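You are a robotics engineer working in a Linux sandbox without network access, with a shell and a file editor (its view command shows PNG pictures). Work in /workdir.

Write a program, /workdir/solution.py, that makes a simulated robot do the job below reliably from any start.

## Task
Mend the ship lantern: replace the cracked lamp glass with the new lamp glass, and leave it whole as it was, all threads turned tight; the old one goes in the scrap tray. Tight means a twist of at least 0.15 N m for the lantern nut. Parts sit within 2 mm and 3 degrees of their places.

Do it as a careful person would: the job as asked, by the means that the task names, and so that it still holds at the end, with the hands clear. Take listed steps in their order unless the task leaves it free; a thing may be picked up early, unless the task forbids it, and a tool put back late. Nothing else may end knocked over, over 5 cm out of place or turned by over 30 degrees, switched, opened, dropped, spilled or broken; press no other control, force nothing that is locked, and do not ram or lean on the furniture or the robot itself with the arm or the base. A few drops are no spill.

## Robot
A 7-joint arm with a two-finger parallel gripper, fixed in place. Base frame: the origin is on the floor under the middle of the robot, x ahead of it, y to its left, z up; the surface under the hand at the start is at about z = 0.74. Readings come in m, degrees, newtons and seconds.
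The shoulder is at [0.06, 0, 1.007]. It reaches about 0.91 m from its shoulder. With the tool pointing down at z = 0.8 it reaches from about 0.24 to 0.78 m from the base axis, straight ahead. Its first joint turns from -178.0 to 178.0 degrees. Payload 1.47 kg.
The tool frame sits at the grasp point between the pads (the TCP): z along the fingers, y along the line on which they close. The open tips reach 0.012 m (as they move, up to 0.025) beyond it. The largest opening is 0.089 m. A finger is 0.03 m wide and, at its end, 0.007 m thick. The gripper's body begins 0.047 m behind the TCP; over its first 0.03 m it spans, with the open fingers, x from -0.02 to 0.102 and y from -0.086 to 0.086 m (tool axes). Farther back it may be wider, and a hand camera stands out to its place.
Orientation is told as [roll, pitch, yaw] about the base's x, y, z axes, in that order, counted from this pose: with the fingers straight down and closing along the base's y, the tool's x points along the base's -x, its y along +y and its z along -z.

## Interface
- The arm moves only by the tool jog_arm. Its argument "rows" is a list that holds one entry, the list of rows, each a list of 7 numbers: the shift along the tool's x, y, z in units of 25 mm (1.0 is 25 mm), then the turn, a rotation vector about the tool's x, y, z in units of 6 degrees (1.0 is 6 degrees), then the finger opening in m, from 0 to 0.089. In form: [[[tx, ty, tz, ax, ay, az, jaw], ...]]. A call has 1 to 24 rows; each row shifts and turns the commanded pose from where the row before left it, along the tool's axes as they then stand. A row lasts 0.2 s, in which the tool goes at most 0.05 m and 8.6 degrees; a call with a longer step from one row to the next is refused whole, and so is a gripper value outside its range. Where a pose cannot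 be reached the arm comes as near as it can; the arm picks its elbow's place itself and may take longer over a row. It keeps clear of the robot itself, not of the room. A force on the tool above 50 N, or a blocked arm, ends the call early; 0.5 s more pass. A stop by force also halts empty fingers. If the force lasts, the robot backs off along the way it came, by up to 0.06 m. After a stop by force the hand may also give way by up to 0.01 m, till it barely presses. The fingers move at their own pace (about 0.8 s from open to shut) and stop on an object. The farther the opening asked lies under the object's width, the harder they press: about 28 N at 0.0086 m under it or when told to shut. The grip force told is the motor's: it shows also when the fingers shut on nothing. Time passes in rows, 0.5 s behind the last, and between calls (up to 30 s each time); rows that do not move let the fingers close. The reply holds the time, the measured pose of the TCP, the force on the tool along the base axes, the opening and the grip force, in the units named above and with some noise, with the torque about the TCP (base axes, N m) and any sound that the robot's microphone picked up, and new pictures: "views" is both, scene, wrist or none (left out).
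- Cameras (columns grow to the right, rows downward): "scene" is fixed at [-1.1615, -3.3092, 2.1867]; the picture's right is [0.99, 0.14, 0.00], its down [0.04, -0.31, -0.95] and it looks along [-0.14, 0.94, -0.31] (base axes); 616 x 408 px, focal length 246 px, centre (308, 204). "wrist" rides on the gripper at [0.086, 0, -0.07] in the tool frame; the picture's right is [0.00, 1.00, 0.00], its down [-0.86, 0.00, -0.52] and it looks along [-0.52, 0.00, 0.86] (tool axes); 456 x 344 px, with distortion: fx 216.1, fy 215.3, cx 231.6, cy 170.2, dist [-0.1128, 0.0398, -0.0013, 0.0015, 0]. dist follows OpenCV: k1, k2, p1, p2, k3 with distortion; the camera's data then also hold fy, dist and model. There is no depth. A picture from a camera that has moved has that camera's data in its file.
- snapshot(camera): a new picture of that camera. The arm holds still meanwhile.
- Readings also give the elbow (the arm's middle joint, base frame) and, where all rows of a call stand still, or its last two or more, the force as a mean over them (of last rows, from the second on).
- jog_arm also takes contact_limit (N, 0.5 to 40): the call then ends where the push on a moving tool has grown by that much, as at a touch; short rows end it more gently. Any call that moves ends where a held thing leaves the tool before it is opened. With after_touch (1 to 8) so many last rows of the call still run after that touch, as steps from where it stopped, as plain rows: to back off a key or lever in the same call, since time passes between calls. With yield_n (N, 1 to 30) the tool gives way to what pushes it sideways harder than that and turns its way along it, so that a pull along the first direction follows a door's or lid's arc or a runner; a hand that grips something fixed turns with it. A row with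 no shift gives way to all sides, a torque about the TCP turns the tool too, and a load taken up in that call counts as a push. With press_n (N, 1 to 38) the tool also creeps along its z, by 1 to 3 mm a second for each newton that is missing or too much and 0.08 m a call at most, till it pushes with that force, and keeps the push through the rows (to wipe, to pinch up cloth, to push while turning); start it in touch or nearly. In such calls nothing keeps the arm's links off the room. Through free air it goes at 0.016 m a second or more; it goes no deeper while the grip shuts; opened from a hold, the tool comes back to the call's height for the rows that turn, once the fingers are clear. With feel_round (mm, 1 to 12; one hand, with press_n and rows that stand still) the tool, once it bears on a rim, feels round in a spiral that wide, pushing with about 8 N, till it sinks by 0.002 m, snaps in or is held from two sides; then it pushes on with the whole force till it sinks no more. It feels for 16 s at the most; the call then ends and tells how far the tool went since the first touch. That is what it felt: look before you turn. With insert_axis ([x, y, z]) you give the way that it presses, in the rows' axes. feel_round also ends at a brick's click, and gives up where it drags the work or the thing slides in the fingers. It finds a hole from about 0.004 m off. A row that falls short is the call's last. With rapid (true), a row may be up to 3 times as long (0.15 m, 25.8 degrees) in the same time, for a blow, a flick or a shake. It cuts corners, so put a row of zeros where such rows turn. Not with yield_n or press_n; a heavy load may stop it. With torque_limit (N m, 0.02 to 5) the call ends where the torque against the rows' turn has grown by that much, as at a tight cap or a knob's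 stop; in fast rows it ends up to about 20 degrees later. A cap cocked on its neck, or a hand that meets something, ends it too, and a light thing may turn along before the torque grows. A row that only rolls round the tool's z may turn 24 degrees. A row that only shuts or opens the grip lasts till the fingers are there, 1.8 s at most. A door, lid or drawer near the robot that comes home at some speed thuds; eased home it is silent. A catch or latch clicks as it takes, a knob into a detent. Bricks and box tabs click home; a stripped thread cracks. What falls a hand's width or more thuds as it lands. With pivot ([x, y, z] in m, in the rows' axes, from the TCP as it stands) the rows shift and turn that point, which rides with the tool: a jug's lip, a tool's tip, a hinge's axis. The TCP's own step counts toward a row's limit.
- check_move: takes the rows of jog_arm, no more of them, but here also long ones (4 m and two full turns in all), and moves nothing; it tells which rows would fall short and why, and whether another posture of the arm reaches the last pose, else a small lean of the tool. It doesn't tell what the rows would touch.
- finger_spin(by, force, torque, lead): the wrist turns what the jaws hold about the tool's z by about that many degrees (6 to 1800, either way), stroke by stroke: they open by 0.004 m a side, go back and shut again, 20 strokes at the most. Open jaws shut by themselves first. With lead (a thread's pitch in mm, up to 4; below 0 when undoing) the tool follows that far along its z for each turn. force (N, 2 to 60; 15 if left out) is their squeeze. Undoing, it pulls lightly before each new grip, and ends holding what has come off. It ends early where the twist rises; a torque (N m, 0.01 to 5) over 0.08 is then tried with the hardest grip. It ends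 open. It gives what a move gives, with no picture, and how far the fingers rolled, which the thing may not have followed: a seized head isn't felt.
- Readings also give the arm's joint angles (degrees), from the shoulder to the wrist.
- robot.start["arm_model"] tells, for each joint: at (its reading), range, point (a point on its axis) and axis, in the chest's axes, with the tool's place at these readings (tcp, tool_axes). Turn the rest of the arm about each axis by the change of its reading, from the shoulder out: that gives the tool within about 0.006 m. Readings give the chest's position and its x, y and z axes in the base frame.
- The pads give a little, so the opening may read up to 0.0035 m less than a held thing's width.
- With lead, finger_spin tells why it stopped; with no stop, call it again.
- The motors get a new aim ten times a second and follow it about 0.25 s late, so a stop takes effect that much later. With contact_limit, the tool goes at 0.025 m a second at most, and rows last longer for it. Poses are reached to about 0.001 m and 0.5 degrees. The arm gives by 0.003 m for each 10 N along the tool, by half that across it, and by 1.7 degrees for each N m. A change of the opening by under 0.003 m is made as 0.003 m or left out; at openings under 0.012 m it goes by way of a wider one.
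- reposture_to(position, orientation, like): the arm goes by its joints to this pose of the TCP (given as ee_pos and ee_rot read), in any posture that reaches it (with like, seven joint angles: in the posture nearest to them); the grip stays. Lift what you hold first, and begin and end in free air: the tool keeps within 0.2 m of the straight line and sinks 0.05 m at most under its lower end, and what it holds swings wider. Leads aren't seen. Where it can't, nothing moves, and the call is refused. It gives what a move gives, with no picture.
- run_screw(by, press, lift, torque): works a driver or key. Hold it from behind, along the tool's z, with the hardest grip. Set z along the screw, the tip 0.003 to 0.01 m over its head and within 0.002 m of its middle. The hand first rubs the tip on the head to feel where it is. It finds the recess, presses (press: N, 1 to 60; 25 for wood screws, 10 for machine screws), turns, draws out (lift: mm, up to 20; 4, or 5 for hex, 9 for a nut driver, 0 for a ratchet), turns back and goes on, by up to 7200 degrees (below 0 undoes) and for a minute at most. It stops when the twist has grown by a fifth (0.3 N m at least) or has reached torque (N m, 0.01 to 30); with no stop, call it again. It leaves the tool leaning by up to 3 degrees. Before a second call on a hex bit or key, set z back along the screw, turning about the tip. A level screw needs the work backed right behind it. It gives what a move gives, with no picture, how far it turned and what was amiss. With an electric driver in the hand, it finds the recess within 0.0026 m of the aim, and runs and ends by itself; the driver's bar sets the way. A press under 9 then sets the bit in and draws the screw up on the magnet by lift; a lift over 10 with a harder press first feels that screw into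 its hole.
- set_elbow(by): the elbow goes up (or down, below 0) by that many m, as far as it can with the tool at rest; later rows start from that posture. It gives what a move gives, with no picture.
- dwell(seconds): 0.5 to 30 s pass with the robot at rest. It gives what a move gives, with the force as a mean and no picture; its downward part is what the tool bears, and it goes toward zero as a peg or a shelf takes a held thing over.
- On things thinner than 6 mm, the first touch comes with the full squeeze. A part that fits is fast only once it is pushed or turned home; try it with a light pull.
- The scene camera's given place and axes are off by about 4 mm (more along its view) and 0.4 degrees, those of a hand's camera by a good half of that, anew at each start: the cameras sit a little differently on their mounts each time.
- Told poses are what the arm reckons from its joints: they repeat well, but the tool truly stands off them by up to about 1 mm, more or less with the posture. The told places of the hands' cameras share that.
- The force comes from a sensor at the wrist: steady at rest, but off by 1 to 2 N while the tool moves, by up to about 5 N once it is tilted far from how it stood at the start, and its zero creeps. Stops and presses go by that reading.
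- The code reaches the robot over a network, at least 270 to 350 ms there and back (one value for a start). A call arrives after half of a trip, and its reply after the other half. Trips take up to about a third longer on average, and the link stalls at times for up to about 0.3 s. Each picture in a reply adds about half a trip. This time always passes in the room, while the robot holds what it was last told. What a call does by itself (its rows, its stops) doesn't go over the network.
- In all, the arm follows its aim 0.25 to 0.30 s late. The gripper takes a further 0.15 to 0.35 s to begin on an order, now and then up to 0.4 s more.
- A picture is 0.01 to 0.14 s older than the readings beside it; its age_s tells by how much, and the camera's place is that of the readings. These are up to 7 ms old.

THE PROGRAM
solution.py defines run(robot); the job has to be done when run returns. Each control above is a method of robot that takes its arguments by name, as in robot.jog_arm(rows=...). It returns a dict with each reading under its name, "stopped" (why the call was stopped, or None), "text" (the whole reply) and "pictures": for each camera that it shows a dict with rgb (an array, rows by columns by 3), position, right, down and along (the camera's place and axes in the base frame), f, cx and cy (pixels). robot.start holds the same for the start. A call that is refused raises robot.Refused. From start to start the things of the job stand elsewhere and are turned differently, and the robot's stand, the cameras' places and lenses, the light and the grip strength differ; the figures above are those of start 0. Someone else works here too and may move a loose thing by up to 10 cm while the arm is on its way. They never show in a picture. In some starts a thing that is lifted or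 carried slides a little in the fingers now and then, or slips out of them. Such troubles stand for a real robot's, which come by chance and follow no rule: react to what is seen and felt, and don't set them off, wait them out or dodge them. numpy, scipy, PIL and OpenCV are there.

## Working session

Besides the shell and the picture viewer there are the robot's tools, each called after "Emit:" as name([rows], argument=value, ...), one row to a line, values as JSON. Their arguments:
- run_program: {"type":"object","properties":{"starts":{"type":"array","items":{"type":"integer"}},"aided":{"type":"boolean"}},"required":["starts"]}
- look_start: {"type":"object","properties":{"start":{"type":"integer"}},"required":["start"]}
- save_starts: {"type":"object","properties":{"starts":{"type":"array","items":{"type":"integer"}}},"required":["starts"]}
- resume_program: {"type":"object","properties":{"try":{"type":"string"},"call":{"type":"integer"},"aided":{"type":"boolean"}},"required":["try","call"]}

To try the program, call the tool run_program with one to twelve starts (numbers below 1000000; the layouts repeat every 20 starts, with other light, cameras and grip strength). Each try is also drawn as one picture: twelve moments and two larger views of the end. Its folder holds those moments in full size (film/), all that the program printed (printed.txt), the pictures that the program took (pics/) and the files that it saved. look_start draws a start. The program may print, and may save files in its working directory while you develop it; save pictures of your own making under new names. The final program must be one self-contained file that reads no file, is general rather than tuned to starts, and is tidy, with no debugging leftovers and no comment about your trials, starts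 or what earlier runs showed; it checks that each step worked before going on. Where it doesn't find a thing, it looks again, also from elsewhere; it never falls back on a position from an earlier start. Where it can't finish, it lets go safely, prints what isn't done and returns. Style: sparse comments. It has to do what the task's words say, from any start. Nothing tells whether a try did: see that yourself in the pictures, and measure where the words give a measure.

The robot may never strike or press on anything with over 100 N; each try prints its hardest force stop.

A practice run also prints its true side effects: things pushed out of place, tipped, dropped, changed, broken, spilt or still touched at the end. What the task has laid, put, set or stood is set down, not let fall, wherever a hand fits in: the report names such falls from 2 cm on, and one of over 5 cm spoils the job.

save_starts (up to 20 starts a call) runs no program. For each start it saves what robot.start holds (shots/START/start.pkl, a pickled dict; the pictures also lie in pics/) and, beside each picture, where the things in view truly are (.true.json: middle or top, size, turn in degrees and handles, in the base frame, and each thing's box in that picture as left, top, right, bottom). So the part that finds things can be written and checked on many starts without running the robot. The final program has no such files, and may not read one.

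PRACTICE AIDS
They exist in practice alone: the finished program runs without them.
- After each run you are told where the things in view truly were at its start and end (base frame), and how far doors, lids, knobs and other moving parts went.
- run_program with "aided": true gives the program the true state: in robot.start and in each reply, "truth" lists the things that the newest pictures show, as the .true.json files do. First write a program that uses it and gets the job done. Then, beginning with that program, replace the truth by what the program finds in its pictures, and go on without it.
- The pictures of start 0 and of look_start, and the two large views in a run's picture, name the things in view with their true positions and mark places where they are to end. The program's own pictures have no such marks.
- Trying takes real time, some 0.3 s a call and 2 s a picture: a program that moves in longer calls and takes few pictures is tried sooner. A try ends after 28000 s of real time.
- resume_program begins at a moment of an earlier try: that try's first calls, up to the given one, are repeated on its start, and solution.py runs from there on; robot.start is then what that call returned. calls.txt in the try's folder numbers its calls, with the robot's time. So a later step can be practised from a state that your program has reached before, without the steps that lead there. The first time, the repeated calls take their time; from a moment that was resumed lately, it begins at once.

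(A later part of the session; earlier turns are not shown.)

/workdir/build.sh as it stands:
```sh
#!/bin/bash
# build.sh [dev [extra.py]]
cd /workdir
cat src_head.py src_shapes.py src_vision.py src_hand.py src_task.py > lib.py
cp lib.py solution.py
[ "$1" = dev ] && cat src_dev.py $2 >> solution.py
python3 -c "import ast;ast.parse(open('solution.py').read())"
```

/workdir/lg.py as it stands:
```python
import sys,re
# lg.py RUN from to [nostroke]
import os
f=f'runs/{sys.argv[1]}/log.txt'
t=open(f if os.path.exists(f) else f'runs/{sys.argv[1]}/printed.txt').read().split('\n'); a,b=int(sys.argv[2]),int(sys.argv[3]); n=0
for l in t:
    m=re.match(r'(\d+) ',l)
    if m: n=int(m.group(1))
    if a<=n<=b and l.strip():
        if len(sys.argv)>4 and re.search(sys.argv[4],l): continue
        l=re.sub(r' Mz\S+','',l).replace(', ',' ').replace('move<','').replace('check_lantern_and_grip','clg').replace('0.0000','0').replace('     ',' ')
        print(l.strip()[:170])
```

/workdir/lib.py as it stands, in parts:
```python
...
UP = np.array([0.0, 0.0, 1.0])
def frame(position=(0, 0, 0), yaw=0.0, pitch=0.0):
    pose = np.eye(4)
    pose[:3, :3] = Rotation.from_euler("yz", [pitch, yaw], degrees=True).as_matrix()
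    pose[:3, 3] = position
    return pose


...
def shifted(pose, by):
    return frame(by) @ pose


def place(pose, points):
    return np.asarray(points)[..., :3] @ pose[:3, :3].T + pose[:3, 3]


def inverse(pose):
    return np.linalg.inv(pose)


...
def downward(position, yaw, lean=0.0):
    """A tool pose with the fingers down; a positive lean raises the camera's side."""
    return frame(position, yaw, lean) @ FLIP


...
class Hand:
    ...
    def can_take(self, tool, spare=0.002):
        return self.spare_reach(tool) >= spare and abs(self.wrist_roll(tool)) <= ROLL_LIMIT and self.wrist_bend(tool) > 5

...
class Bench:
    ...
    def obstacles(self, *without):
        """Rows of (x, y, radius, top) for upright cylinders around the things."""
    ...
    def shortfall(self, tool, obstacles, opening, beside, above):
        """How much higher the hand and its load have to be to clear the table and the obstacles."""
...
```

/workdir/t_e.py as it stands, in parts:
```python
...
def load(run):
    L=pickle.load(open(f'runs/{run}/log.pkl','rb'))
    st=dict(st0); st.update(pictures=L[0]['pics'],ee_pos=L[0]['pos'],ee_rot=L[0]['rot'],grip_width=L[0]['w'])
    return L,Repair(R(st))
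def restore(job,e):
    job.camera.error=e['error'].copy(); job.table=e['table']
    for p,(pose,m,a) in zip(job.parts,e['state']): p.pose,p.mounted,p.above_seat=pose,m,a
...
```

Emit:
run_program(starts=[0,24,17,1,2,5,8,10,15,16,19,9], aided=true)

```text
start 0: the program ran to its end; ended at 819 s after 338 calls; force stops 0; side effects: none; picture: runs/021_start0/film.png
truly, at the start (base frame, m): ship lantern middle [0.413, -0.539, 0.799], turned -143.0 degrees; new lamp glass middle [0.646, -0.327, 0.777], turned 20.0 degrees; lantern hood middle [0.413, -0.539, 0.86], turned -143.0 degrees; lantern nut middle [0.455, -0.508, 0.851], turned -143.0 degrees; lantern nut middle [0.37, -0.571, 0.851], turned -143.0 degrees; cracked lamp glass middle [0.413, -0.539, 0.801], turned -143.0 degrees; scrap tray top [0.238, -0.691, 0.744], turned -141.0 degrees
truly, at the end (base frame, m): ship lantern middle [0.412, -0.539, 0.799], turned -142.0 degrees; lantern hood middle [0.412, -0.539, 0.86], turned -143.0 degrees; lantern nut middle [0.454, -0.507, 0.851], turned 108.0 degrees; lantern nut middle [0.37, -0.572, 0.851], turned 119.0 degrees; cracked lamp glass middle [0.235, -0.679, 0.781], turned -76.0 degrees; scrap tray top [0.238, -0.691, 0.744], turned -141.0 degrees; scrap tray middle [0.238, -0.691, 0.754], turned -141.0 degrees
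DROP nut call 43
it slipped out of the fingers; trying again
EXAM pic 11 nut (array([ 0.445, -0.413,  0.746]), 1) true ([0.444, -0.413, 0.747], 0)
DROP hood call 94
it slipped out of the fingers; trying again
DROP hood call 112
it slipped out of the fingers; trying again
DROP nut call 217
it slipped out of the fingers; trying again
EXAM pic 53 nut (array([ 0.444, -0.413,  0.746]), 2) true ([0.444, -0.413, 0.747], 0)
JOB DONE at 818.9

start 24: the program ran to its end; ended at 946 s after 395 calls; force stops 0; side effects: none; picture: runs/021_start24/film.png
truly, at the start (base frame, m): ship lantern middle [0.475, -0.515, 0.799], turned -109.0 degrees; new lamp glass middle [0.657, -0.368, 0.777], turned 59.0 degrees; lantern hood middle [0.475, -0.515, 0.86], turned -109.0 degrees; lantern nut middle [0.493, -0.465, 0.851], turned -109.0 degrees; cracked lamp glass middle [0.475, -0.515, 0.801], turned -109.0 degrees; scrap tray top [0.237, -0.669, 0.744], turned -156.0 degrees
truly, at the end (base frame, m): ship lantern middle [0.478, -0.511, 0.799], turned -110.0 degrees; new lamp glass middle [0.479, -0.512, 0.801], turned 67.0 degrees; lantern hood middle [0.478, -0.511, 0.86], turned -110.0 degrees; lantern nut middle [0.496, -0.461, 0.851], turned 139.0 degrees; lantern nut middle [0.46, -0.561, 0.851], turned -161.0 degrees; cracked lamp glass middle [0.237, -0.656, 0.781], turned -49.0 degrees; scrap tray top [0.237, -0.669, 0.744], turned -156.0 degrees; scrap tray middle [0.237, -0.669, 0.754], turned -156.0 degrees
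DROP nut call 43
it slipped out of the fingers; trying again
EXAM pic 11 nut (array([ 0.483, -0.357,  0.746]), 1) true ([0.483, -0.357, 0.747], 0)
DROP cracked glass call 118
it slipped out of the fingers; trying again
EXAM pic 27 cracked glass (array([ 0.246, -0.531,  0.767]), 90) true ([0.246, -0.531, 0.768], 90)
EXAM pic 31 cracked glass (array([ 0.156, -0.516,  0.778]), 0) true ([0.156, -0.517, 0.777], 0)
DROP new glass call 178
it slipped out of the fingers; trying again
EXAM pic 42 new glass no true ([0.196, -0.22, 0.768], 90)
EXAM pic 48 new glass (array([ 0.196, -0.22 ,  0.767]), 90) true ([0.196, -0.22, 0.768], 90)
EXAM pic 52 new glass (array([ 0.155, -0.516,  0.777]), 0) true ([0.155, -0.516, 0.777], 180)
DROP new glass call 229
it slipped out of the fingers; trying again
EXAM pic 58 new glass no true ([0.346, -0.476, 0.777], 180)
EXAM pic 62 new glass (array([ 0.346, -0.476,  0.777]), 0) true ([0.346, -0.476, 0.777], 180)
JOB DONE at 946.1

start 17: the program ran to its end; ended at 938 s after 386 calls; force stops 0; side effects: none; picture: runs/021_start17/film.png
truly, at the start (base frame, m): ship lantern middle [0.48, -0.513, 0.799], turned -140.0 degrees; new lamp glass middle [0.636, -0.294, 0.777], turned 38.0 degrees; lantern hood middle [0.48, -0.513, 0.86], turned -140.0 degrees; lantern nut middle [0.521, -0.478, 0.851], turned -140.0 degrees; cracked lamp glass middle [0.48, -0.513, 0.801], turned -140.0 degrees; scrap tray top [0.249, -0.667, 0.744], turned -172.0 degrees
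truly, at the end (base frame, m): ship lantern middle [0.482, -0.512, 0.799], turned -139.0 degrees; lantern hood middle [0.482, -0.512, 0.86], turned -139.0 degrees; lantern nut middle [0.522, -0.477, 0.851], turned 65.0 degrees; lantern nut middle [0.442, -0.546, 0.851], turned 164.0 degrees; cracked lamp glass middle [0.241, -0.657, 0.781], turned 55.0 degrees; scrap tray top [0.248, -0.668, 0.744], turned -172.0 degrees; scrap tray middle [0.248, -0.668, 0.754], turned -172.0 degrees
DROP hood call 94
it slipped out of the fingers; trying again
EXAM pic 20 hood (array([ 0.502, -0.295,  0.766]), 1) true ([0.503, -0.295, 0.767], 0)
DROP cracked glass call 118
it slipped out of the fingers; trying again
EXAM pic 27 cracked glass (array([ 0.31 , -0.466,  0.767]), 89) true ([0.31, -0.467, 0.768], 90)
EXAM pic 30 cracked glass (array([ 0.338, -0.318,  0.776]), 1) true None
DROP new glass call 176
it slipped out of the fingers; trying again
EXAM pic 43 new glass (array([ 0.438, -0.39 ,  0.777]), 0) true ([0.438, -0.39, 0.777], 0)
REAL SLIP new glass call 200
it slipped out of the fingers; trying again
EXAM pic 51 new glass (array([ 0.403, -0.409,  0.777]), 0) true ([0.404, -0.409, 0.777], 0)
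DROP nut call 323
it slipped out of the fingers; trying again
EXAM pic 73 nut no true ([0.522, -0.476, 0.851], 0)
EXAM pic 76 nut (array([ 0.378, -0.622,  0.746]), 3) true ([0.379, -0.622, 0.747], 0)
SLID nut call 350 [ 0.2  0.  -2.5] 0.0
JOB DONE at 937.8

start 1: the program ran to its end; ended at 972 s after 403 calls; force stops 0; side effects: none; picture: runs/021_start1/film.png
truly, at the start (base frame, m): ship lantern middle [0.459, -0.513, 0.799], turned -151.0 degrees; new lamp glass middle [0.592, -0.326, 0.777], turned 22.0 degrees; lantern hood middle [0.459, -0.513, 0.86], turned -151.0 degrees; scrap tray top [0.26, -0.7, 0.744], turned -98.0 degrees
truly, at the end (base frame, m): ship lantern middle [0.459, -0.513, 0.799], turned -150.0 degrees; lantern hood middle [0.459, -0.514, 0.86], turned -150.0 degrees; lantern nut middle [0.506, -0.487, 0.851], turned 55.0 degrees; lantern nut middle [0.413, -0.539, 0.851], turned -157.0 degrees; cracked lamp glass middle [0.256, -0.688, 0.781], turned -64.0 degrees; scrap tray top [0.26, -0.7, 0.744], turned -98.0 degrees; scrap tray middle [0.26, -0.7, 0.754], turned -98.0 degrees
DROP cracked glass call 114
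it slipped out of the fingers; trying again
EXAM pic 25 cracked glass (array([ 0.369, -0.375,  0.766]), 86) true ([0.369, -0.376, 0.768], 90)
EXAM pic 29 cracked glass (array([ 0.22 , -0.493,  0.776]), 1) true ([0.22, -0.493, 0.777], 180)
EXAM pic 33 cracked glass (array([ 0.242, -0.49 ,  0.776]), 1) true ([0.242, -0.49, 0.777], 180)
DROP nut call 238
it slipped out of the fingers; trying again
EXAM pic 55 nut (array([ 0.363, -0.401,  0.746]), 179) true None
EXAM pic 58 nut (array([ 0.272, -0.446,  0.751]), 90) true ([0.272, -0.446, 0.752], 90)
EXAM pic 61 nut (array([ 0.27 , -0.452,  0.747]), 2) true ([0.27, -0.452, 0.747], 0)
DROP nut call 295
it slipped out of the fingers; trying again
EXAM pic 68 nut (array([ 0.292, -0.474,  0.746]), 1) true ([0.292, -0.474, 0.747], 0)
JOB DONE at 971.8

start 2: the program ran to its end; ended at 958 s after 397 calls; force stops 0; side effects: none; picture: runs/021_start2/film.png
truly, at the start (base frame, m): ship lantern middle [0.412, -0.546, 0.799], turned -130.0 degrees; new lamp glass middle [0.558, -0.338, 0.777], turned 64.0 degrees; lantern hood middle [0.412, -0.546, 0.86], turned -130.0 degrees; lantern nut middle [0.446, -0.505, 0.851], turned -130.0 degrees; lantern nut middle [0.378, -0.586, 0.851], turned -130.0 degrees; cracked lamp glass middle [0.412, -0.546, 0.801], turned -130.0 degrees; scrap tray top [0.315, -0.705, 0.744], turned -151.0 degrees
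truly, at the end (base frame, m): ship lantern middle [0.414, -0.543, 0.799], turned -131.0 degrees; new lamp glass middle [0.414, -0.543, 0.801], turned -34.0 degrees; lantern hood middle [0.414, -0.544, 0.86], turned -131.0 degrees; lantern nut middle [0.449, -0.503, 0.851], turned 122.0 degrees; lantern nut middle [0.324, -0.583, 0.747], turned -104.0 degrees; cracked lamp glass middle [0.31, -0.692, 0.781], turned -77.0 degrees; scrap tray top [0.314, -0.705, 0.744], turned -151.0 degrees; scrap tray middle [0.314, -0.705, 0.754], turned -151.0 degrees
DROP cracked glass call 109
emulated drop; trying again
EXAM pic 25 cracked glass (array([ 0.132, -0.517,  0.778]), 0) true ([0.133, -0.516, 0.777], 0)
SLID cracked glass call 134 [-2.2 -0.4 10.9] 4.4
DROP hood call 176
it slipped out of the fingers; trying again
EXAM pic 42 hood (array([ 0.232, -0.384,  0.767]), 0) true ([0.232, -0.383, 0.767], 0)
DROP nut call 217
it slipped out of the fingers; trying again
EXAM pic 51 nut (array([ 0.365, -0.331,  0.749]), 177) true ([0.365, -0.33, 0.747], 0)
EXAM pic 54 nut (array([ 0.39 , -0.372,  0.751]), 90) true ([0.392, -0.369, 0.752], 90)
EXAM pic 57 nut (array([ 0.393, -0.368,  0.747]), 177) true ([0.393, -0.368, 0.747], 180)
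EXAM pic 60 nut (array([ 0.487, -0.385,  0.752]), 90) true ([0.487, -0.385, 0.752], 90)
EXAM pic 63 nut (array([ 0.487, -0.381,  0.747]), 2) true ([0.487, -0.38, 0.747], 0)
DROP nut call 361
it slipped out of the fingers; trying again
EXAM pic 74 nut no true ([0.449, -0.503, 0.851], 0)
EXAM pic 77 nut (array([ 0.323, -0.583,  0.747]), 2) true ([0.324, -0.583, 0.747], 0)
the fingers cannot get at the nut; trying again
EXAM pic 80 nut (array([ 0.323, -0.583,  0.747]), 2) true ([0.324, -0.583, 0.747], 0)
the fingers cannot get at the nut; trying again
EXAM pic 83 nut (array([ 0.323, -0.583,  0.747]), 1) true ([0.324, -0.583, 0.747], 0)
the fingers cannot get at the nut; trying again
EXAM pic 86 nut (array([ 0.324, -0.583,  0.748]), 1) true ([0.324, -0.583, 0.747], 0)
stopped because the fingers cannot get at the nut. Not done: a nut is not tightened

start 5: the program ran to its end; ended at 920 s after 382 calls; force stops 0; side effects: none; picture: runs/021_start5/film.png
truly, at the start (base frame, m): ship lantern middle [0.43, -0.568, 0.799], turned -159.0 degrees; new lamp glass middle [0.602, -0.319, 0.777], turned 55.0 degrees; lantern hood middle [0.43, -0.568, 0.86], turned -159.0 degrees; lantern nut middle [0.479, -0.549, 0.851], turned -159.0 degrees; lantern nut middle [0.38, -0.587, 0.851], turned -159.0 degrees; cracked lamp glass middle [0.43, -0.568, 0.801], turned -159.0 degrees; scrap tray top [0.238, -0.717, 0.744], turned -115.0 degrees
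truly, at the end (base frame, m): ship lantern middle [0.43, -0.569, 0.799], turned -158.0 degrees; new lamp glass middle [0.431, -0.569, 0.801], turned 107.0 degrees; lantern hood middle [0.431, -0.569, 0.86], turned -158.0 degrees; lantern nut middle [0.479, -0.549, 0.851], turned 20.0 degrees; lantern nut middle [0.381, -0.588, 0.851], turned -130.0 degrees; cracked lamp glass middle [0.236, -0.71, 0.781], turned 3.0 degrees; scrap tray top [0.238, -0.721, 0.744], turned -114.0 degrees; scrap tray middle [0.238, -0.721, 0.754], turned -114.0 degrees
DROP nut call 43
it slipped out of the fingers; trying again
EXAM pic 11 nut (array([ 0.296, -0.568,  0.747]), 3) true ([0.295, -0.567, 0.747], 0)
SLID cracked glass call 116 [-1.   0.6 -0.5] 2.3
DROP cracked glass call 118
it slipped out of the fingers; trying again
EXAM pic 27 cracked glass (array([ 0.203, -0.517,  0.767]), 89) true ([0.202, -0.517, 0.768], 90)
EXAM pic 34 cracked glass (array([ 0.464, -0.268,  0.778]), 0) true ([0.463, -0.269, 0.777], 0)
DROP nut call 289
it slipped out of the fingers; trying again
EXAM pic 61 nut no true ([0.381, -0.588, 0.851], 0)
EXAM pic 64 nut (array([ 0.504, -0.524,  0.746]), 4) true ([0.503, -0.525, 0.747], 0)
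the fingers cannot get at the nut; trying again
EXAM pic 66 nut no true ([0.381, -0.588, 0.851], 0)
EXAM pic 69 nut (array([ 0.504, -0.524,  0.747]), 4) true ([0.503, -0.525, 0.747], 0)
EXAM pic 72 nut (array([ 0.551, -0.434,  0.747]), 1) true ([0.55, -0.435, 0.747], 0)
JOB DONE at 920.0

start 8: the program ran to its end; ended at 803 s after 314 calls; force stops 0; side effects: none; picture: runs/021_start8/film.png
truly, at the start (base frame, m): ship lantern middle [0.421, -0.539, 0.799], turned -134.0 degrees; new lamp glass middle [0.633, -0.361, 0.777], turned 40.0 degrees; lantern hood middle [0.421, -0.539, 0.86], turned -134.0 degrees; lantern nut middle [0.458, -0.501, 0.851], turned -134.0 degrees; lantern nut middle [0.384, -0.577, 0.851], turned -134.0 degrees; cracked lamp glass middle [0.421, -0.539, 0.801], turned -134.0 degrees; scrap tray top [0.208, -0.712, 0.744], turned -124.0 degrees
truly, at the end (base frame, m): ship lantern middle [0.422, -0.539, 0.799], turned -132.0 degrees; new lamp glass middle [0.422, -0.539, 0.801], turned -63.0 degrees; lantern hood middle [0.422, -0.539, 0.86], turned -133.0 degrees; lantern nut middle [0.457, -0.499, 0.851], turned 149.0 degrees; lantern nut middle [0.386, -0.578, 0.851], turned -174.0 degrees; cracked lamp glass middle [0.206, -0.701, 0.781], turned -94.0 degrees; scrap tray top [0.208, -0.712, 0.744], turned -124.0 degrees; scrap tray middle [0.208, -0.712, 0.754], turned -124.0 degrees
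DROP nut call 43
it slipped out of the fingers; trying again
EXAM pic 11 nut (array([ 0.467, -0.416,  0.745]), 1) true ([0.468, -0.417, 0.747], 0)
DROP nut call 78
it slipped out of the fingers; trying again
EXAM pic 17 nut (array([ 0.276, -0.458,  0.747]), 3) true ([0.275, -0.459, 0.747], 0)
DROP hood call 98
it slipped out of the fingers; trying again
DROP cracked glass call 137
it slipped out of the fingers; trying again
EXAM pic 35 cracked glass (array([ 0.275, -0.547,  0.777]), 0) true ([0.275, -0.549, 0.777], 0)
JOB DONE at 802.9

start 10: the program ran to its end; ended at 698 s after 283 calls; force stops 0; side effects: none; picture: runs/021_start10/film.png
truly, at the start (base frame, m): ship lantern middle [0.463, -0.523, 0.799], turned -143.0 degrees; new lamp glass middle [0.595, -0.297, 0.777], turned 11.0 degrees; lantern hood middle [0.463, -0.523, 0.86], turned -143.0 degrees; lantern nut middle [0.505, -0.491, 0.851], turned -143.0 degrees; lantern nut middle [0.42, -0.554, 0.851], turned -143.0 degrees; cracked lamp glass middle [0.463, -0.523, 0.801], turned -143.0 degrees; scrap tray top [0.257, -0.654, 0.744], turned -142.0 degrees
truly, at the end (base frame, m): ship lantern middle [0.463, -0.523, 0.799], turned -143.0 degrees; new lamp glass middle [0.463, -0.522, 0.801], turned 78.0 degrees; lantern hood middle [0.464, -0.523, 0.86], turned -143.0 degrees; lantern nut middle [0.505, -0.49, 0.851], turned 61.0 degrees; lantern nut middle [0.421, -0.555, 0.851], turned 121.0 degrees; cracked lamp glass middle [0.255, -0.642, 0.781], turned 107.0 degrees; scrap tray top [0.257, -0.654, 0.744], turned -142.0 degrees; scrap tray middle [0.257, -0.654, 0.754], turned -142.0 degrees
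DROP nut call 220
it slipped out of the fingers; trying again
EXAM pic 46 nut (array([ 0.411, -0.332,  0.747]), 1) true ([0.411, -0.332, 0.747], 0)
JOB DONE at 698.0

start 15: the program ran to its end; ended at 928 s after 384 calls; force stops 0; side effects: none; picture: runs/021_start15/film.png
truly, at the start (base frame, m): ship lantern middle [0.445, -0.536, 0.799], turned -160.0 degrees; new lamp glass middle [0.623, -0.298, 0.777], turned 17.0 degrees; lantern hood middle [0.445, -0.536, 0.86], turned -160.0 degrees; lantern nut middle [0.494, -0.517, 0.851], turned -160.0 degrees; lantern nut middle [0.395, -0.554, 0.851], turned -160.0 degrees; cracked lamp glass middle [0.445, -0.536, 0.801], turned -160.0 degrees; scrap tray top [0.306, -0.734, 0.744], turned -131.0 degrees
truly, at the end (base frame, m): ship lantern middle [0.445, -0.535, 0.799], turned -160.0 degrees; new lamp glass middle [0.446, -0.536, 0.801], turned 90.0 degrees; lantern hood middle [0.446, -0.535, 0.86], turned -160.0 degrees; lantern nut middle [0.495, -0.517, 0.851], turned 105.0 degrees; lantern nut middle [0.396, -0.554, 0.851], turned 102.0 degrees; cracked lamp glass middle [0.301, -0.723, 0.781], turned 87.0 degrees; scrap tray top [0.306, -0.734, 0.744], turned -131.0 degrees; scrap tray middle [0.306, -0.734, 0.754], turned -131.0 degrees
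DROP nut call 75
it slipped out of the fingers; trying again
EXAM pic 15 nut (array([ 0.525, -0.49 ,  0.747]), 2) true ([0.524, -0.49, 0.747], 0)
EXAM pic 18 nut (array([ 0.42 , -0.296,  0.747]), 1) true ([0.42, -0.296, 0.747], 0)
DROP cracked glass call 133
it slipped out of the fingers; trying again
DROP cracked glass call 154
it slipped out of the fingers; trying again
EXAM pic 35 cracked glass no true ([0.369, -0.337, 0.768], 90)
EXAM pic 38 cracked glass (array([ 0.369, -0.337,  0.767]), 88) true ([0.369, -0.337, 0.768], 90)
EXAM pic 45 cracked glass (array([ 0.513, -0.212,  0.778]), 0) true ([0.513, -0.212, 0.777], 0)
SLID cracked glass call 203 [ 0.9  2.2 -1. ] 0.0
DROP new glass call 224
it slipped out of the fingers; trying again
EXAM pic 58 new glass (array([ 0.525, -0.357,  0.778]), 0) true ([0.525, -0.357, 0.777], 0)
JOB DONE at 927.9

start 16: the program ran to its end; ended at 756 s after 312 calls; force stops 0; side effects: none; picture: runs/021_start16/film.png
truly, at the start (base frame, m): ship lantern middle [0.466, -0.528, 0.799], turned -151.0 degrees; new lamp glass middle [0.618, -0.4, 0.777], turned 67.0 degrees; lantern hood middle [0.466, -0.528, 0.86], turned -151.0 degrees; lantern nut middle [0.513, -0.503, 0.851], turned -151.0 degrees; lantern nut middle [0.42, -0.554, 0.851], turned -151.0 degrees; cracked lamp glass middle [0.466, -0.528, 0.801], turned -151.0 degrees; scrap tray top [0.316, -0.737, 0.744], turned -129.0 degrees
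truly, at the end (base frame, m): ship lantern middle [0.467, -0.528, 0.799], turned -150.0 degrees; lantern hood middle [0.467, -0.529, 0.86], turned -150.0 degrees; lantern nut middle [0.513, -0.502, 0.851], turned 55.0 degrees; lantern nut middle [0.421, -0.554, 0.851], turned 112.0 degrees; cracked lamp glass middle [0.313, -0.725, 0.781], turned -176.0 degrees; scrap tray middle [0.316, -0.737, 0.754], turned -129.0 degrees
DROP hood call 93
it slipped out of the fingers; trying again
EXAM pic 20 hood (array([ 0.344, -0.322,  0.767]), 0) true ([0.344, -0.322, 0.767], 0)
DROP cracked glass call 115
it slipped out of the fingers; trying again
EXAM pic 28 cracked glass (array([ 0.395, -0.462,  0.778]), 0) true ([0.395, -0.462, 0.777], 0)
SLID cracked glass call 136 [-1.   0.4  8.8] 2.9
DROP nut call 248
it slipped out of the fingers; trying again
EXAM pic 54 nut (array([ 0.489, -0.31 ,  0.747]), 1) true ([0.489, -0.311, 0.747], 0)
JOB DONE at 756.0

start 19: the program ran to its end; ended at 825 s after 333 calls; force stops 0; side effects: none; picture: runs/021_start19/film.png
truly, at the start (base frame, m): ship lantern middle [0.428, -0.52, 0.799], turned -149.0 degrees; new lamp glass middle [0.596, -0.292, 0.777], turned 30.0 degrees; lantern hood middle [0.428, -0.52, 0.86], turned -149.0 degrees; lantern nut middle [0.473, -0.492, 0.851], turned -149.0 degrees; lantern nut middle [0.383, -0.547, 0.851], turned -149.0 degrees; cracked lamp glass middle [0.428, -0.52, 0.801], turned -149.0 degrees; scrap tray top [0.249, -0.66, 0.744], turned -118.0 degrees; scrap tray middle [0.249, -0.66, 0.754], turned -118.0 degrees
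truly, at the end (base frame, m): ship lantern middle [0.43, -0.525, 0.799], turned -142.0 degrees; new lamp glass middle [0.431, -0.525, 0.801], turned -80.0 degrees; lantern hood middle [0.431, -0.526, 0.86], turned -142.0 degrees; lantern nut middle [0.472, -0.493, 0.851], turned 69.0 degrees; lantern nut middle [0.388, -0.557, 0.851], turned 119.0 degrees; cracked lamp glass middle [0.246, -0.649, 0.781], turned -74.0 degrees; scrap tray top [0.249, -0.66, 0.744], turned -118.0 degrees; scrap tray middle [0.249, -0.66, 0.754], turned -118.0 degrees
DROP nut call 72
it slipped out of the fingers; trying again
SLID nut call 92 [ 0.7 -2.4 -0.2] 0.0
the tray is not where it was; trying again
EXAM pic 30 cracked glass (array([ 0.269, -0.348,  0.777]), 1) true ([0.269, -0.348, 0.777], 0)
DROP new glass call 178
emulated drop; trying again
EXAM pic 43 new glass (array([ 0.269, -0.348,  0.777]), 0) true ([0.269, -0.348, 0.777], 0)
JOB DONE at 824.2

start 9: the program ran to its end; ended at 298 s after 111 calls; force stops 0; side effects: none; picture: runs/021_start9/film.png
truly, at the start (base frame, m): ship lantern middle [0.423, -0.567, 0.799], turned -167.0 degrees; new lamp glass middle [0.606, -0.371, 0.777], turned 50.0 degrees; lantern hood middle [0.423, -0.567, 0.86], turned -167.0 degrees; lantern nut middle [0.475, -0.555, 0.851], turned -167.0 degrees; lantern nut middle [0.371, -0.579, 0.851], turned -167.0 degrees; cracked lamp glass middle [0.423, -0.567, 0.801], turned -167.0 degrees; scrap tray top [0.293, -0.761, 0.744], turned -122.0 degrees
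truly, at the end (base frame, m): ship lantern middle [0.423, -0.567, 0.799], turned -166.0 degrees; new lamp glass middle [0.606, -0.371, 0.777], turned 50.0 degrees; lantern hood middle [0.423, -0.567, 0.86], turned -166.0 degrees; lantern nut middle [0.512, -0.534, 0.747], turned -132.0 degrees; lantern nut middle [0.269, -0.56, 0.747], turned 138.0 degrees; scrap tray top [0.293, -0.761, 0.744], turned -122.0 degrees; scrap tray middle [0.293, -0.761, 0.754], turned -122.0 degrees
DROP nut call 43
it slipped out of the fingers; trying again
EXAM pic 11 nut (array([ 0.269, -0.561,  0.747]), 2) true ([0.269, -0.56, 0.747], 0)
DROP nut call 78
it slipped out of the fingers; trying again
EXAM pic 17 nut (array([ 0.511, -0.535,  0.748]), 1) true ([0.512, -0.534, 0.747], 0)
the fingers cannot get at the nut; trying again
EXAM pic 20 nut (array([ 0.511, -0.534,  0.747]), 1) true ([0.512, -0.534, 0.747], 0)
the fingers cannot get at the nut; trying again
EXAM pic 24 nut (array([ 0.512, -0.534,  0.747]), 1) true ([0.512, -0.534, 0.747], 0)
the fingers cannot get at the nut; trying again
EXAM pic 27 nut (array([ 0.512, -0.535,  0.747]), 1) true ([0.512, -0.534, 0.747], 0)
stopped because the fingers cannot get at the nut. Not done: the cracked glass is not in the tray; the new glass is not fitted; the hood is not refitt
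```

```bash
cd /workdir
./build.sh; python3 - <<'E'
from t_e import *
for run,i in (('021_start2',77),('021_start9',17),('021_start5',64)):
    L,job=load(run)
    e=L[i]['examine']; restore(job,e); part=job.parts[e['me']]
    hand=job.hand
    print(run,'nut in lantern',np.round(place(inverse(job.lantern.pose),part.pose[:3,3])*1000),'in tray',np.round(place(inverse(job.tray.pose),part.pose[:3,3])*1000), 'reach',np.linalg.norm((part.pose[:3,3]-hand.shoulder)[:2]).round(3),[ (p.name,p.mounted) for p in job.parts[2:]])
    pose=frame(part.pose[:3,3]*(1,1,0)+UP*job.table)
    obs=job.obstacles(part)
    for lean in (-40,-30,-20,-10,0,10,20,30,40):
        row=[]
        for turn in range(0,360,15):
            tool=pose@downward(UP*part.grip,turn,lean)@frame(-UP*part.behind)
            if not hand.can_take(shifted(tool,UP*0.02)): row.append('  .'); continue
            row.append('%3d'%(1000*max(job.shortfall(tool,obs,o,0.004,0.001) for o in (part.opening,part.width))))
        print('%3d'%lean,' '.join(row))
E
python3 lg.py 021_start19 66 135 'stroke|swing' | cut -c1-170
```

```text
021_start2 nut in lantern [-88.  43.  -0.] in tray [67. 99. -0.] reach 0.64 [('cracked glass', False), ('new glass', True), ('hood', True), ('nut', False), ('nut', True)]
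-40  34  34  85   .   .   .   .   .   .   .   .   .   . 152 152 152 152   .   .   .   .   .   .  34
-30  32  32  64  64   .   .   .   .   .   .   .   . 130 130 130 130 130 130   .   .   .   .  32  32
-20  30  30  42  42  42  56   .   .   .   . 109 109 109 109 109 109 109 109  85   .   .  70  41  30
-10  27  27  28  33  33  80  80  80  80  79  89  89  89  89  89  89  89  89  80   .   .  65  65  27
  0  24  24  24  24  62  77  77  77  76  76  70  70  70  70  70  70  70  77  77   .   .  76  62  27
 10  50  50  50  65  80  80  80  80  79  65  75  75  75  75  75  75  75  80  80   .   .  79  79  65
 20  70  70  70  88  88  88  85  84  70  70  81  81  81  54  54  81  81  81   .   .   .   .  88 105
 30 108  90 107 108 108 118   .   .   .   .  90  62  62  62  62  62   .   .   .   .   .   .   .   .
 40   . 109 124 109 109   .   .   .   .   .   .  57  57  34  57   .   .   .   .   .   .   .   .   .
021_start9 nut in lantern [94. 12. -0.] in tray [306. -68.  -0.] reach 0.7 [('cracked glass', True), ('new glass', False), ('hood', True), ('nut', False), ('nut', False)]
-40 152 152 152   .   .   .   .   .   .   .   .   .   .   .   .  63  63  63 109   .   .   .   .   .
-30 130 130 130   .   .   .   .   .   .   .   .   .   .   .   .  38  38  38 107 102   .   . 130 130
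-20 120 109 109 109   .   .   .   .   .   .   .   .   .   .  13  13  25  41 105  88   .   . 109 120
-10 102  89  89  89 103   .   .   .   .   .   .   .   .  18  18  18  33  65 102  85   .   . 102 103
  0  70  70  70  70  70  70  99  82  82  82  99  62  13  13  13  13  62  62  99  82   .   .  99  70
 10   .  75  75  75  75  75 102  85  85  85 102 103 102  65  50  65 103   .   .   .   .   .   .   .
 20   .   .  54  81  81  81 105  88  88  88 105 120 120 105  70 105   .   .   .   .   .   .   .   .
 30   .   .   .  62  90  90 107  92  92  92 118 122 123 123 108   .   .   .   .   .   .   .   .   .
 40   .   .   .  72  72  72 109   .   .   .   .   . 124 124 109   .   .   .   .   .   .   .   .   .
021_start5 nut in lantern [84. 12. -1.] in tray [ 286. -161.   -1.] reach 0.687 [('cracked glass', False), ('new glass', True), ('hood', True), ('nut', True), ('nut', False)]
-40 152 152 152   .   .   .   .   .   .   .   .   .   .   .   .  15  30 109 109   .   .   .   .   .
-30 130 130 130 130   .   .   .   .   .   .   .   .   .   .   .  13  28 108 108 122   .   . 130 130
-20 120 120 120 109   .   .   .   .   .   .   .   .   .   .  11  11  26 105 105 120   .   . 120 120
-10 118 118 103  89 103 118   .   .   .   .   .   . 103 103  33  33  33 103 103 117   .   . 117 117
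  0 100  70  70  70  70 100 100 114 114  99 114 114 100  62  27  27  62 100 100 114   .   . 114 114
 10 103 103  75  75  75 103 103 117 117 102 117 117 118 118 103  65 103 118   .   .   .   .   .   .
 20   .   .  81  81  81 105 105 120 120 105 120 120 120 120 120 105   .   .   .   .   .   .   .   .
 30   .   .   .  62  90 108 108 122 122 107 122 122 123 123 123 108   .   .   .   .   .   .   .   .
 40   .   .   .  72  72 109 109   .   .   .   .   . 124 124 124   .   .   .   .   .   .   .   .   .
70 205s rise<unscrew<remove_nut [0.4735 -0.4925 0.8833] [0.0 0.2 -72.7] F[-0.5 -0.3 -0.8] w0.0233/27 J[-74 44 36 75 -26 69 -144]
71 207s rest<unscrew<remove_nut [0.4735 -0.4925 0.8831] [0.0 0.2 -72.7] F[-0.5 -0.3 -0.8] w0.0233/27 J[-74 44 36 75 -26 69 -144]
DROP nut call 72
72 210s rise<remove_nut [0.4735 -0.4925 0.8965] [0.0 0.2 -72.7] F[-0.4 -0.2 -0.6] w0.0137/0 J[-74 43 36 74 -25 71 -144] emulated drop
it slipped out of the fingers; trying again
73 211s open<get_clear [0.4735 -0.4925 0.8965] [0.0 0.2 -72.7] F[-0.3 -0.1 -0.4] w0.0384/0 J[-74 43 36 74 -25 71 -144]
74 213s rise<get_clear [0.4735 -0.4927 0.9365] [0.0 0.2 -72.7] F[-0.5 0.0 -0.7] w0.0384/0 J[-73 42 36 69 -24 76 -145]
75 215s open<look_round<search [0.4735 -0.4927 0.9364] [0.0 0.2 -72.7] F[-0.3 0.1 -0.6] w0.0888/0 J[-73 42 36 69 -24 76 -145]
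76 217s travel<look_round<search [0.4288 -0.5198 0.915] [0.0 0.1 -134.9] F[0.1 0.1 0.0] w0.0888/0 J[-72 38 26 75 -17 70 -91]
77 PIC 12 look_round<search<retrieve [0.4285 -0.5202 0.9151] w0.0888 F[-0.1 0.1 -0.1]
TRUE ship lantern[0.428 -0.52 0.799] y-148 t0; hood[0.429 -0.52 0.86] y-148 t0; nut[0.474 -0.492 0.857] y-93 t0; cracked[0.428 -0.52 0.801] y-148 t0
78 221s roll_to<look_round<search [0.4288 -0.5198 0.9144] [0.0 0.0 24.9] F[-0.1 0.0 -0.4] w0.0888/0 J[-49 36 -8 76 5 69 98]
79 PIC 13 look_round<search<retrieve [0.4289 -0.5198 0.9143] w0.0888 F[0.1 0.0 -0.4]
fit measure<search<retrieve n2 r66 (0.4284 -0.5197 0.7399 y31.9 t0.0) d(0.2 0.1 0.0) share 0.86
fit on_seat<search<retrieve n2 r12 (0.4737 -0.4921 0.8491 y31.9 t0.0) d(0.3 -0.4 5.2) share 0.95
fit on_seat<search<retrieve n2 r12 (0.4732 -0.4923 0.8496 y31.9 t0.0) d(-0.2 -0.6 2.7) share 0.97
fit on_seat<search<retrieve n2 r12 (0.4727 -0.4926 0.8501 y31.9 t0.0) d(-0.7 -0.9 0.2) share 0.97
80 226s travel<sight_lantern<straddle [0.4295 -0.5194 0.9152] [0.0 0.0 121.9] F[-0.3 -0.2 -0.3] w0.0888/0 J[-60 36 7 76 -4 69 6]
81 PIC 14 sight_lantern<straddle<unscrew [0.4293 -0.5196 0.9151] w0.0888 F[-0.4 -0.1 -0.2]
fit measure<sight_lantern<straddle n1 r66 (0.4279 -0.5198 0.7399 y31.3 t0.0) d(-0.5 -0.1 0.0) share 0.95
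82 230s open<straddle<unscrew [0.4293 -0.5196 0.9151] [0.1 0.0 121.7] F[-0.3 0.0 -0.3] w0.0384/0 J[-59 36 7 75 -4 69 6]
83 234s travel<straddle<unscrew [0.4741 -0.4922 0.9017] [-0.2 0.0 -27.8] F[-0.1 -0.2 -0.6] w0.0384/0 J[-39 39 -16 74 10 68 152]
84 PIC 15 straddle<unscrew<remove_nut [0.4739 -0.4924 0.9021] w0.0384 F[-0.4 -0.3 -0.3]
fit measure<straddle<unscrew n1 r66 (0.4285 -0.5198 0.7399 y31.2 t0.0) d(0.6 0.0 0.0) share 0.76
85 237s straddle<unscrew<remove_nut [0.4738 -0.4925 0.8949] [-0.2 0.1 -27.7] F[-0.1 -0.2 -0.2] w0.0384/0 J[-39 39 -16 75 10 68 152]
86 239s feel_down<straddle<unscrew [0.4735 -0.4925 0.8794] [-0.2 0.1 -27.7] F[-0.6 0.2 -0.3] w0.0384/0 J[-39 40 -16 76 11 65 152]
87 240s rest<unscrew<remove_nut [0.4736 -0.4927 0.8798] [-0.2 0.0 -27.7] F[-0.6 0.1 -0.4] w0.0384/0 J[-39 40 -16 76 11 65 152]
89 246s rise<unscrew<remove_nut [0.472 -0.4941 0.8826] [-0.3 -0.1 -72.7] F[-3.4 -0.1 -1.2] w0.0245/28 J[-76 46 40 75 -30 70 -142]
90 247s rest<unscrew<remove_nut [0.472 -0.4941 0.8827] [-0.3 -0.1 -72.8] F[-3.2 -0.5 -1.6] w0.0245/28 J[-76 46 40 75 -30 70 -142]
91 249s rise<remove_nut [0.474 -0.4928 0.8968] [-0.1 -0.2 -72.9] F[-0.2 -0.1 -0.7] w0.0245/27 J[-76 45 41 74 -29 72 -142]
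92 PIC 16 remove_nut [0.4739 -0.4927 0.8963] w0.0245 F[-0.4 -0.1 -0.8]
TRUE ship lantern[0.429 -0.526 0.799] y-143 t0; hood[0.429 -0.525 0.86] y-143 t0; nut[0.474 -0.492 0.873] y-86 t0; cracked[0.428 -0.525 0.801] y-144 t0
fit check_grip<remove_nut n1 r12 (0.4739 -0.4924 0.8662 y-72.9 t0.3) d(-2.0 -1.5 -0.3) share 0.85
fit check_grip<remove_nut n1 r12 (0.4738 -0.4923 0.8663 y-72.9 t0.2) d(-0.1 0.1 0.1) share 0.87
inhand [ 0.4  0.1 30. ] tilt 0.3
SLID nut call 92 [ 0.7 -2.4 -0.2] 0.0
93 256s travel<carry_over<park [0.3598 -0.3096 0.786] [0.2 -0.3 134.6] F[-0.4 0.1 -0.8] w0.0245/27 J[-62 12 16 137 -7 32 4]
94 259s feel_down<set_down<park [0.3597 -0.3103 0.7696] [0.1 -0.4 134.1] F[-0.7 0.0 0.2] w0.0245/28 J[-62 15 15 137 -8 30 6] TOUCH
95 260s open<let_go<set_down [0.3597 -0.3103 0.7695] [0.1 -0.4 134.1] F[-0.5 -0.2 -0.5] w0.0384/0 J[-62 15 15 137 -8 30 6]
96 262s rise<set_down<park [0.3596 -0.3097 0.8047] [0.1 -0.3 134.1] F[-0.5 -0.2 -0.4] w0.0384/0 J[-62 9 16 136 -5 35 3]
97 PIC 17 put_aside<remove_nut [0.3596 -0.3098 0.8045] w0.0384 F[-0.6 -0.1 -0.6]
TRUE nut[0.36 -0.31 0.747] y121 t0
fit measure<put_aside<remove_nut n1 r12 (0.3599 -0.3106 0.7399 y134.1 t0.0) d(0.1 -0.1 0.0) share 0.90
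98 266s open<sight_lantern<remove_hood [0.36 -0.3096 0.8044] [-0.2 -0.1 134.1] F[-0.6 0.2 -0.2] w0.0888/0 J[-62 9 16 136 -4 35 3]
99 268s travel<sight_lantern<remove_hood [0.4288 -0.5195 0.9142] [0.2 -0.3 121.6] F[-0.4 0.1 -0.5] w0.0888/0 J[-62 36 11 75 -7 69 8]
100 PIC 18 sight_lantern<remove_hood [0.4287 -0.5192 0.9145] w0.0888 F[-0.4 0.2 -0.4]
fit measure<sight_lantern<remove_hood n1 r66 (0.4291 -0.5257 0.7399 y37.1 t0.0) d(0.6 -5.9 0.0) share 0.86
101 272s roll_to<sight_lantern<remove_hood [0.4285 -0.5191 0.9137] [0.0 0.1 -84.0] F[-0.6 0.2 -0.4] w0.0888/0 J[-79 41 36 75 -24 72 -138]
102 PIC 19 sight_lantern<remove_hood [0.4284 -0.52 0.9144] w0.0888 F[-0.7 0.2 -0.1]
fit measure<sight_lantern<remove_hood n2 r66 (0.4290 -0.5260 0.7399 y37.1 t0.0) d(-0.1 -0.2 0.0) share 0.89
103 275s open<pick_up<remove_hood [0.4284 -0.52 0.9145] [0.0 0.0 -84.3] F[-0.8 0.2 -0.1] w0.0521/0 J[-79 41 36 75 -24 72 -138]
104 280s travel<pick_up<remove_hood [0.429 -0.5268 0.9258] [-0.1 -0.4 126.9] F[-0.6 0.1 -0.2] w0.0521/0 J[-63 38 12 71 -7 72 2]
105 PIC 20 pick_up<remove_hood [0.4295 -0.5263 0.9258] w0.0521 F[-0.5 0.2 -0.5]
fit measure<pick_up<remove_hood n1 r66 (0.4287 -0.5263 0.7399 y36.9 t0.0) d(-0.3 -0.3 0.0) share 0.89
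106 282s take<pick_up<remove_hood [0.4284 -0.5267 0.9186] [-0.1 -0.3 127.1] F[-0.6 0.1 -0.4] w0.0521/0 J[-63 38 11 72 -7 71 2]
107 284s feel_down<take<pick_up [0.4291 -0.5264 0.8862] [-0.1 -0.3 127.1] F[-0.7 0.1 -0.2] w0.0521/0 J[-63 39 11 75 -7 66 2]
108 286s grip<take<pick_up [0.4291 -0.5263 0.8864] [-0.2 -0.3 127.1] F[-0.5 0.1 0.0] w0.0317/27 J[-63 39 11 75 -7 66 2]
109 288s rise<take<pick_up [0.4289 -0.5265 0.9083] [-0.1 -0.3 127.2] F[-0.7 0.2 -2.0] w0.0317/27 J[-62 38 11 73 -7 70 2]
110 PIC 21 pick_up<remove_hood [0.4286 -0.5266 0.9082] w0.0317 F[-0.4 0.2 -2.1]
TRUE hood[0.429 -0.526 0.881] y-143 t1
fit check_grip<pick_up<remove_hood n1 r62 (0.4282 -0.5262 0.8545 y37.2 t0.2) d(0.1 0.5 -0.2) share 0.96
fit check_grip<pick_up<remove_hood n1 r62 (0.4281 -0.5262 0.8545 y37.2 t0.1) d(-0.0 0.0 0.0) share 0.95
inhand [-0.3  0.2 53.7] tilt 0.4
111 295s travel<carry_over<park [0.1201 -0.4948 0.8181] [-0.1 -0.3 97.2] F[-0.3 -0.2 -2.0] w0.0317/26 J[-82 18 -1 121 0 42 -1]
112 296s travel<carry_over<park [0.1102 -0.4941 0.8175] [-0.1 -0.3 96.2] F[-0.6 0.0 -1.9] w0.0317/27 J[-83 17 -1 121 1 42 -1]
113 300s feel_down<set_down<park [0.1107 -0.4941 0.7936] [-0.1 -0.4 96.2] F[-0.7 -0.1 -1.9] w0.0317/26 J[-85 20 1 122 0 38 0] TOUCH
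114 302s open<let_go<set_down [0.1106 -0.4941 0.7934] [-0.1 -0.3 96.2] F[-0.5 -0.3 -0.2] w0.0523/0 J[-85 20 1 122 0 38 0]
115 304s rise<set_down<park [0.1107 -0.4946 0.8292] [-0.1 -0.2 96.2] F[-0.4 0.2 -0.6] w0.0523/0 J[-85 16 1 121 0 43 0]
116 PIC 22 put_aside<remove_hood [0.1107 -0.4946 0.8288] w0.0523 F[-0.5 0.0 -0.7]
TRUE hood[0.111 -0.493 0.767] y-174 t0
fit measure<put_aside<remove_hood n1 r62 (0.1105 -0.4928 0.7399 y6.1 t0.0) d(-0.0 0.6 0.0) share 0.73
117 307s open<survey_views<find [0.1107 -0.4946 0.8288] [-0.1 -0.3 96.2] F[-0.3 0.0 -0.6] w0.0888/0 J[-85 16 1 121 0 43 0]
118 310s travel<survey_views<find [0.2142 -0.5394 1.0704] [0.2 26.9 106.2] F[-0.8 0.2 -0.3] w0.0888/0 J[-77 -4 2 114 0 43 0]
119 PIC 23 survey_views<find<scrap [0.2139 -0.5394 1.0699] w0.0888 F[-0.6 0.3 -0.3]
fit spot<find<scrap n1 r89 (0.2470 -0.6572 0.7399 y62.6 t0.0) d(-1.3 2.6 0.0) share 0.65
120 314s travel<sight_lantern<scrap [0.4287 -0.5267 0.9157] [0.1 0.0 126.7] F[-0.9 -0.1 0.1] w0.0888/0 J[-63 38 12 73 -8 70 3]
121 PIC 24 sight_lantern<scrap [0.4289 -0.5268 0.9141] w0.0888 F[-0.6 0.1 -0.3]
fit measure<sight_lantern<scrap n1 r66 (0.4289 -0.5261 0.7399 y37.2 t0.0) d(0.2 0.2 0.0) share 0.91
122 317s open<pick_up<scrap [0.4289 -0.5268 0.9141] [0.0 -0.1 127.2] F[-0.5 0.0 -0.2] w0.0761/0 J[-64 38 13 73 -8 70 2]
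123 320s travel<pick_up<scrap [0.4291 -0.527 0.8759] [0.0 -0.2 37.3] F[-0.2 0.1 0.6] w0.0761/0 J[-53 39 -3 77 2 64 86]
124 PIC 25 pick_up<scrap [0.4291 -0.5265 0.8746] w0.0761 F[-0.5 0.1 -0.3]
fit measure<pick_up<scrap n1 r66 (0.4289 -0.5259 0.7399 y37.0 t0.0) d(-0.0 0.2 0.0) share 0.86
125 323s take<pick_up<scrap [0.4292 -0.5257 0.8673] [0.2 -0.2 37.4] F[-0.6 0.3 -0.1] w0.0761/0 J[-53 40 -3 77 2 63 86]
126 325s feel_down<take<pick_up [0.4292 -0.5257 0.835] [0.2 -0.2 37.4] F[-0.4 0.0 -0.1] w0.0761/0 J[-53 42 -3 79 3 59 86]
127 326s grip<take<pick_up [0.4292 -0.5256 0.835] [0.2 -0.2 37.4] F[-0.7 0.1 -0.1] w0.0559/28 J[-53 42 -3 79 3 59 86]
128 328s rise<take<pick_up [0.4291 -0.5259 0.8511] [0.2 -0.2 37.4] F[-0.4 0.0 -1.3] w0.0559/28 J[-52 40 -4 78 3 61 86]
129 PIC 26 pick_up<scrap [0.429 -0.5258 0.8506] w0.0559 F[-0.3 0.0 -1.3]
TRUE cracked[0.429 -0.526 0.817] y-144 t0
fit check_grip<pick_up<scrap n1 r29 (0.4282 -0.5262 0.7790 y37.4 t0.5) d(-0.5 -0.1 -0.5) share 0.90
fit check_grip<pick_up<scrap n1 r29 (0.4283 -0.5261 0.7791 y37.4 t0.0) d(0.1 0.1 0.1) share 0.89
inhand [ 1.  -0.  71.5] tilt 0.3
130 335s travel<carry_over<scrap [0.271 -0.5942 0.8699] [0.1 -0.2 89.5] F[-0.4 0.2 -1.6] w0.0559/28 J[-71 37 1 82 0 62 20]
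131 337s travel<carry_over<scrap [0.2445 -0.6479 0.846] [0.2 -0.3 105.7] F[-0.3 0.1 -1.2] w0.0559/28 J[-75 49 2 65 -2 66 1]
132 PIC 27 scrap [0.2446 -0.6475 0.8467] w0.0559 F[-0.3 0.1 -1.0]
TRUE cracked[0.245 -0.648 0.813] y-75 t0
the tray is not where it was; trying again
133 340s rise<get_clear [0.2444 -0.6472 0.867] [0.2 -0.3 105.7] F[-0.6 0.0 -1.4] w0.0559/28 J[-75 47 2 64 -2 69 1]
134 345s travel<carry_over<park [0.2678 -0.3468 0.8428] [0.0 -0.2 120.8] F[-0.6 0.4 -1.2] w0.0559/28 J[-69 -1 10 140 0 40 0]
135 349s feel_down<set_down<park [0.268 -0.347 0.8111] [0.0 -0.2 120.8] F[-0.4 0.1 0.4] w0.0559/28 J[-68 4 9 142 -1 35 1] TOUCH
```

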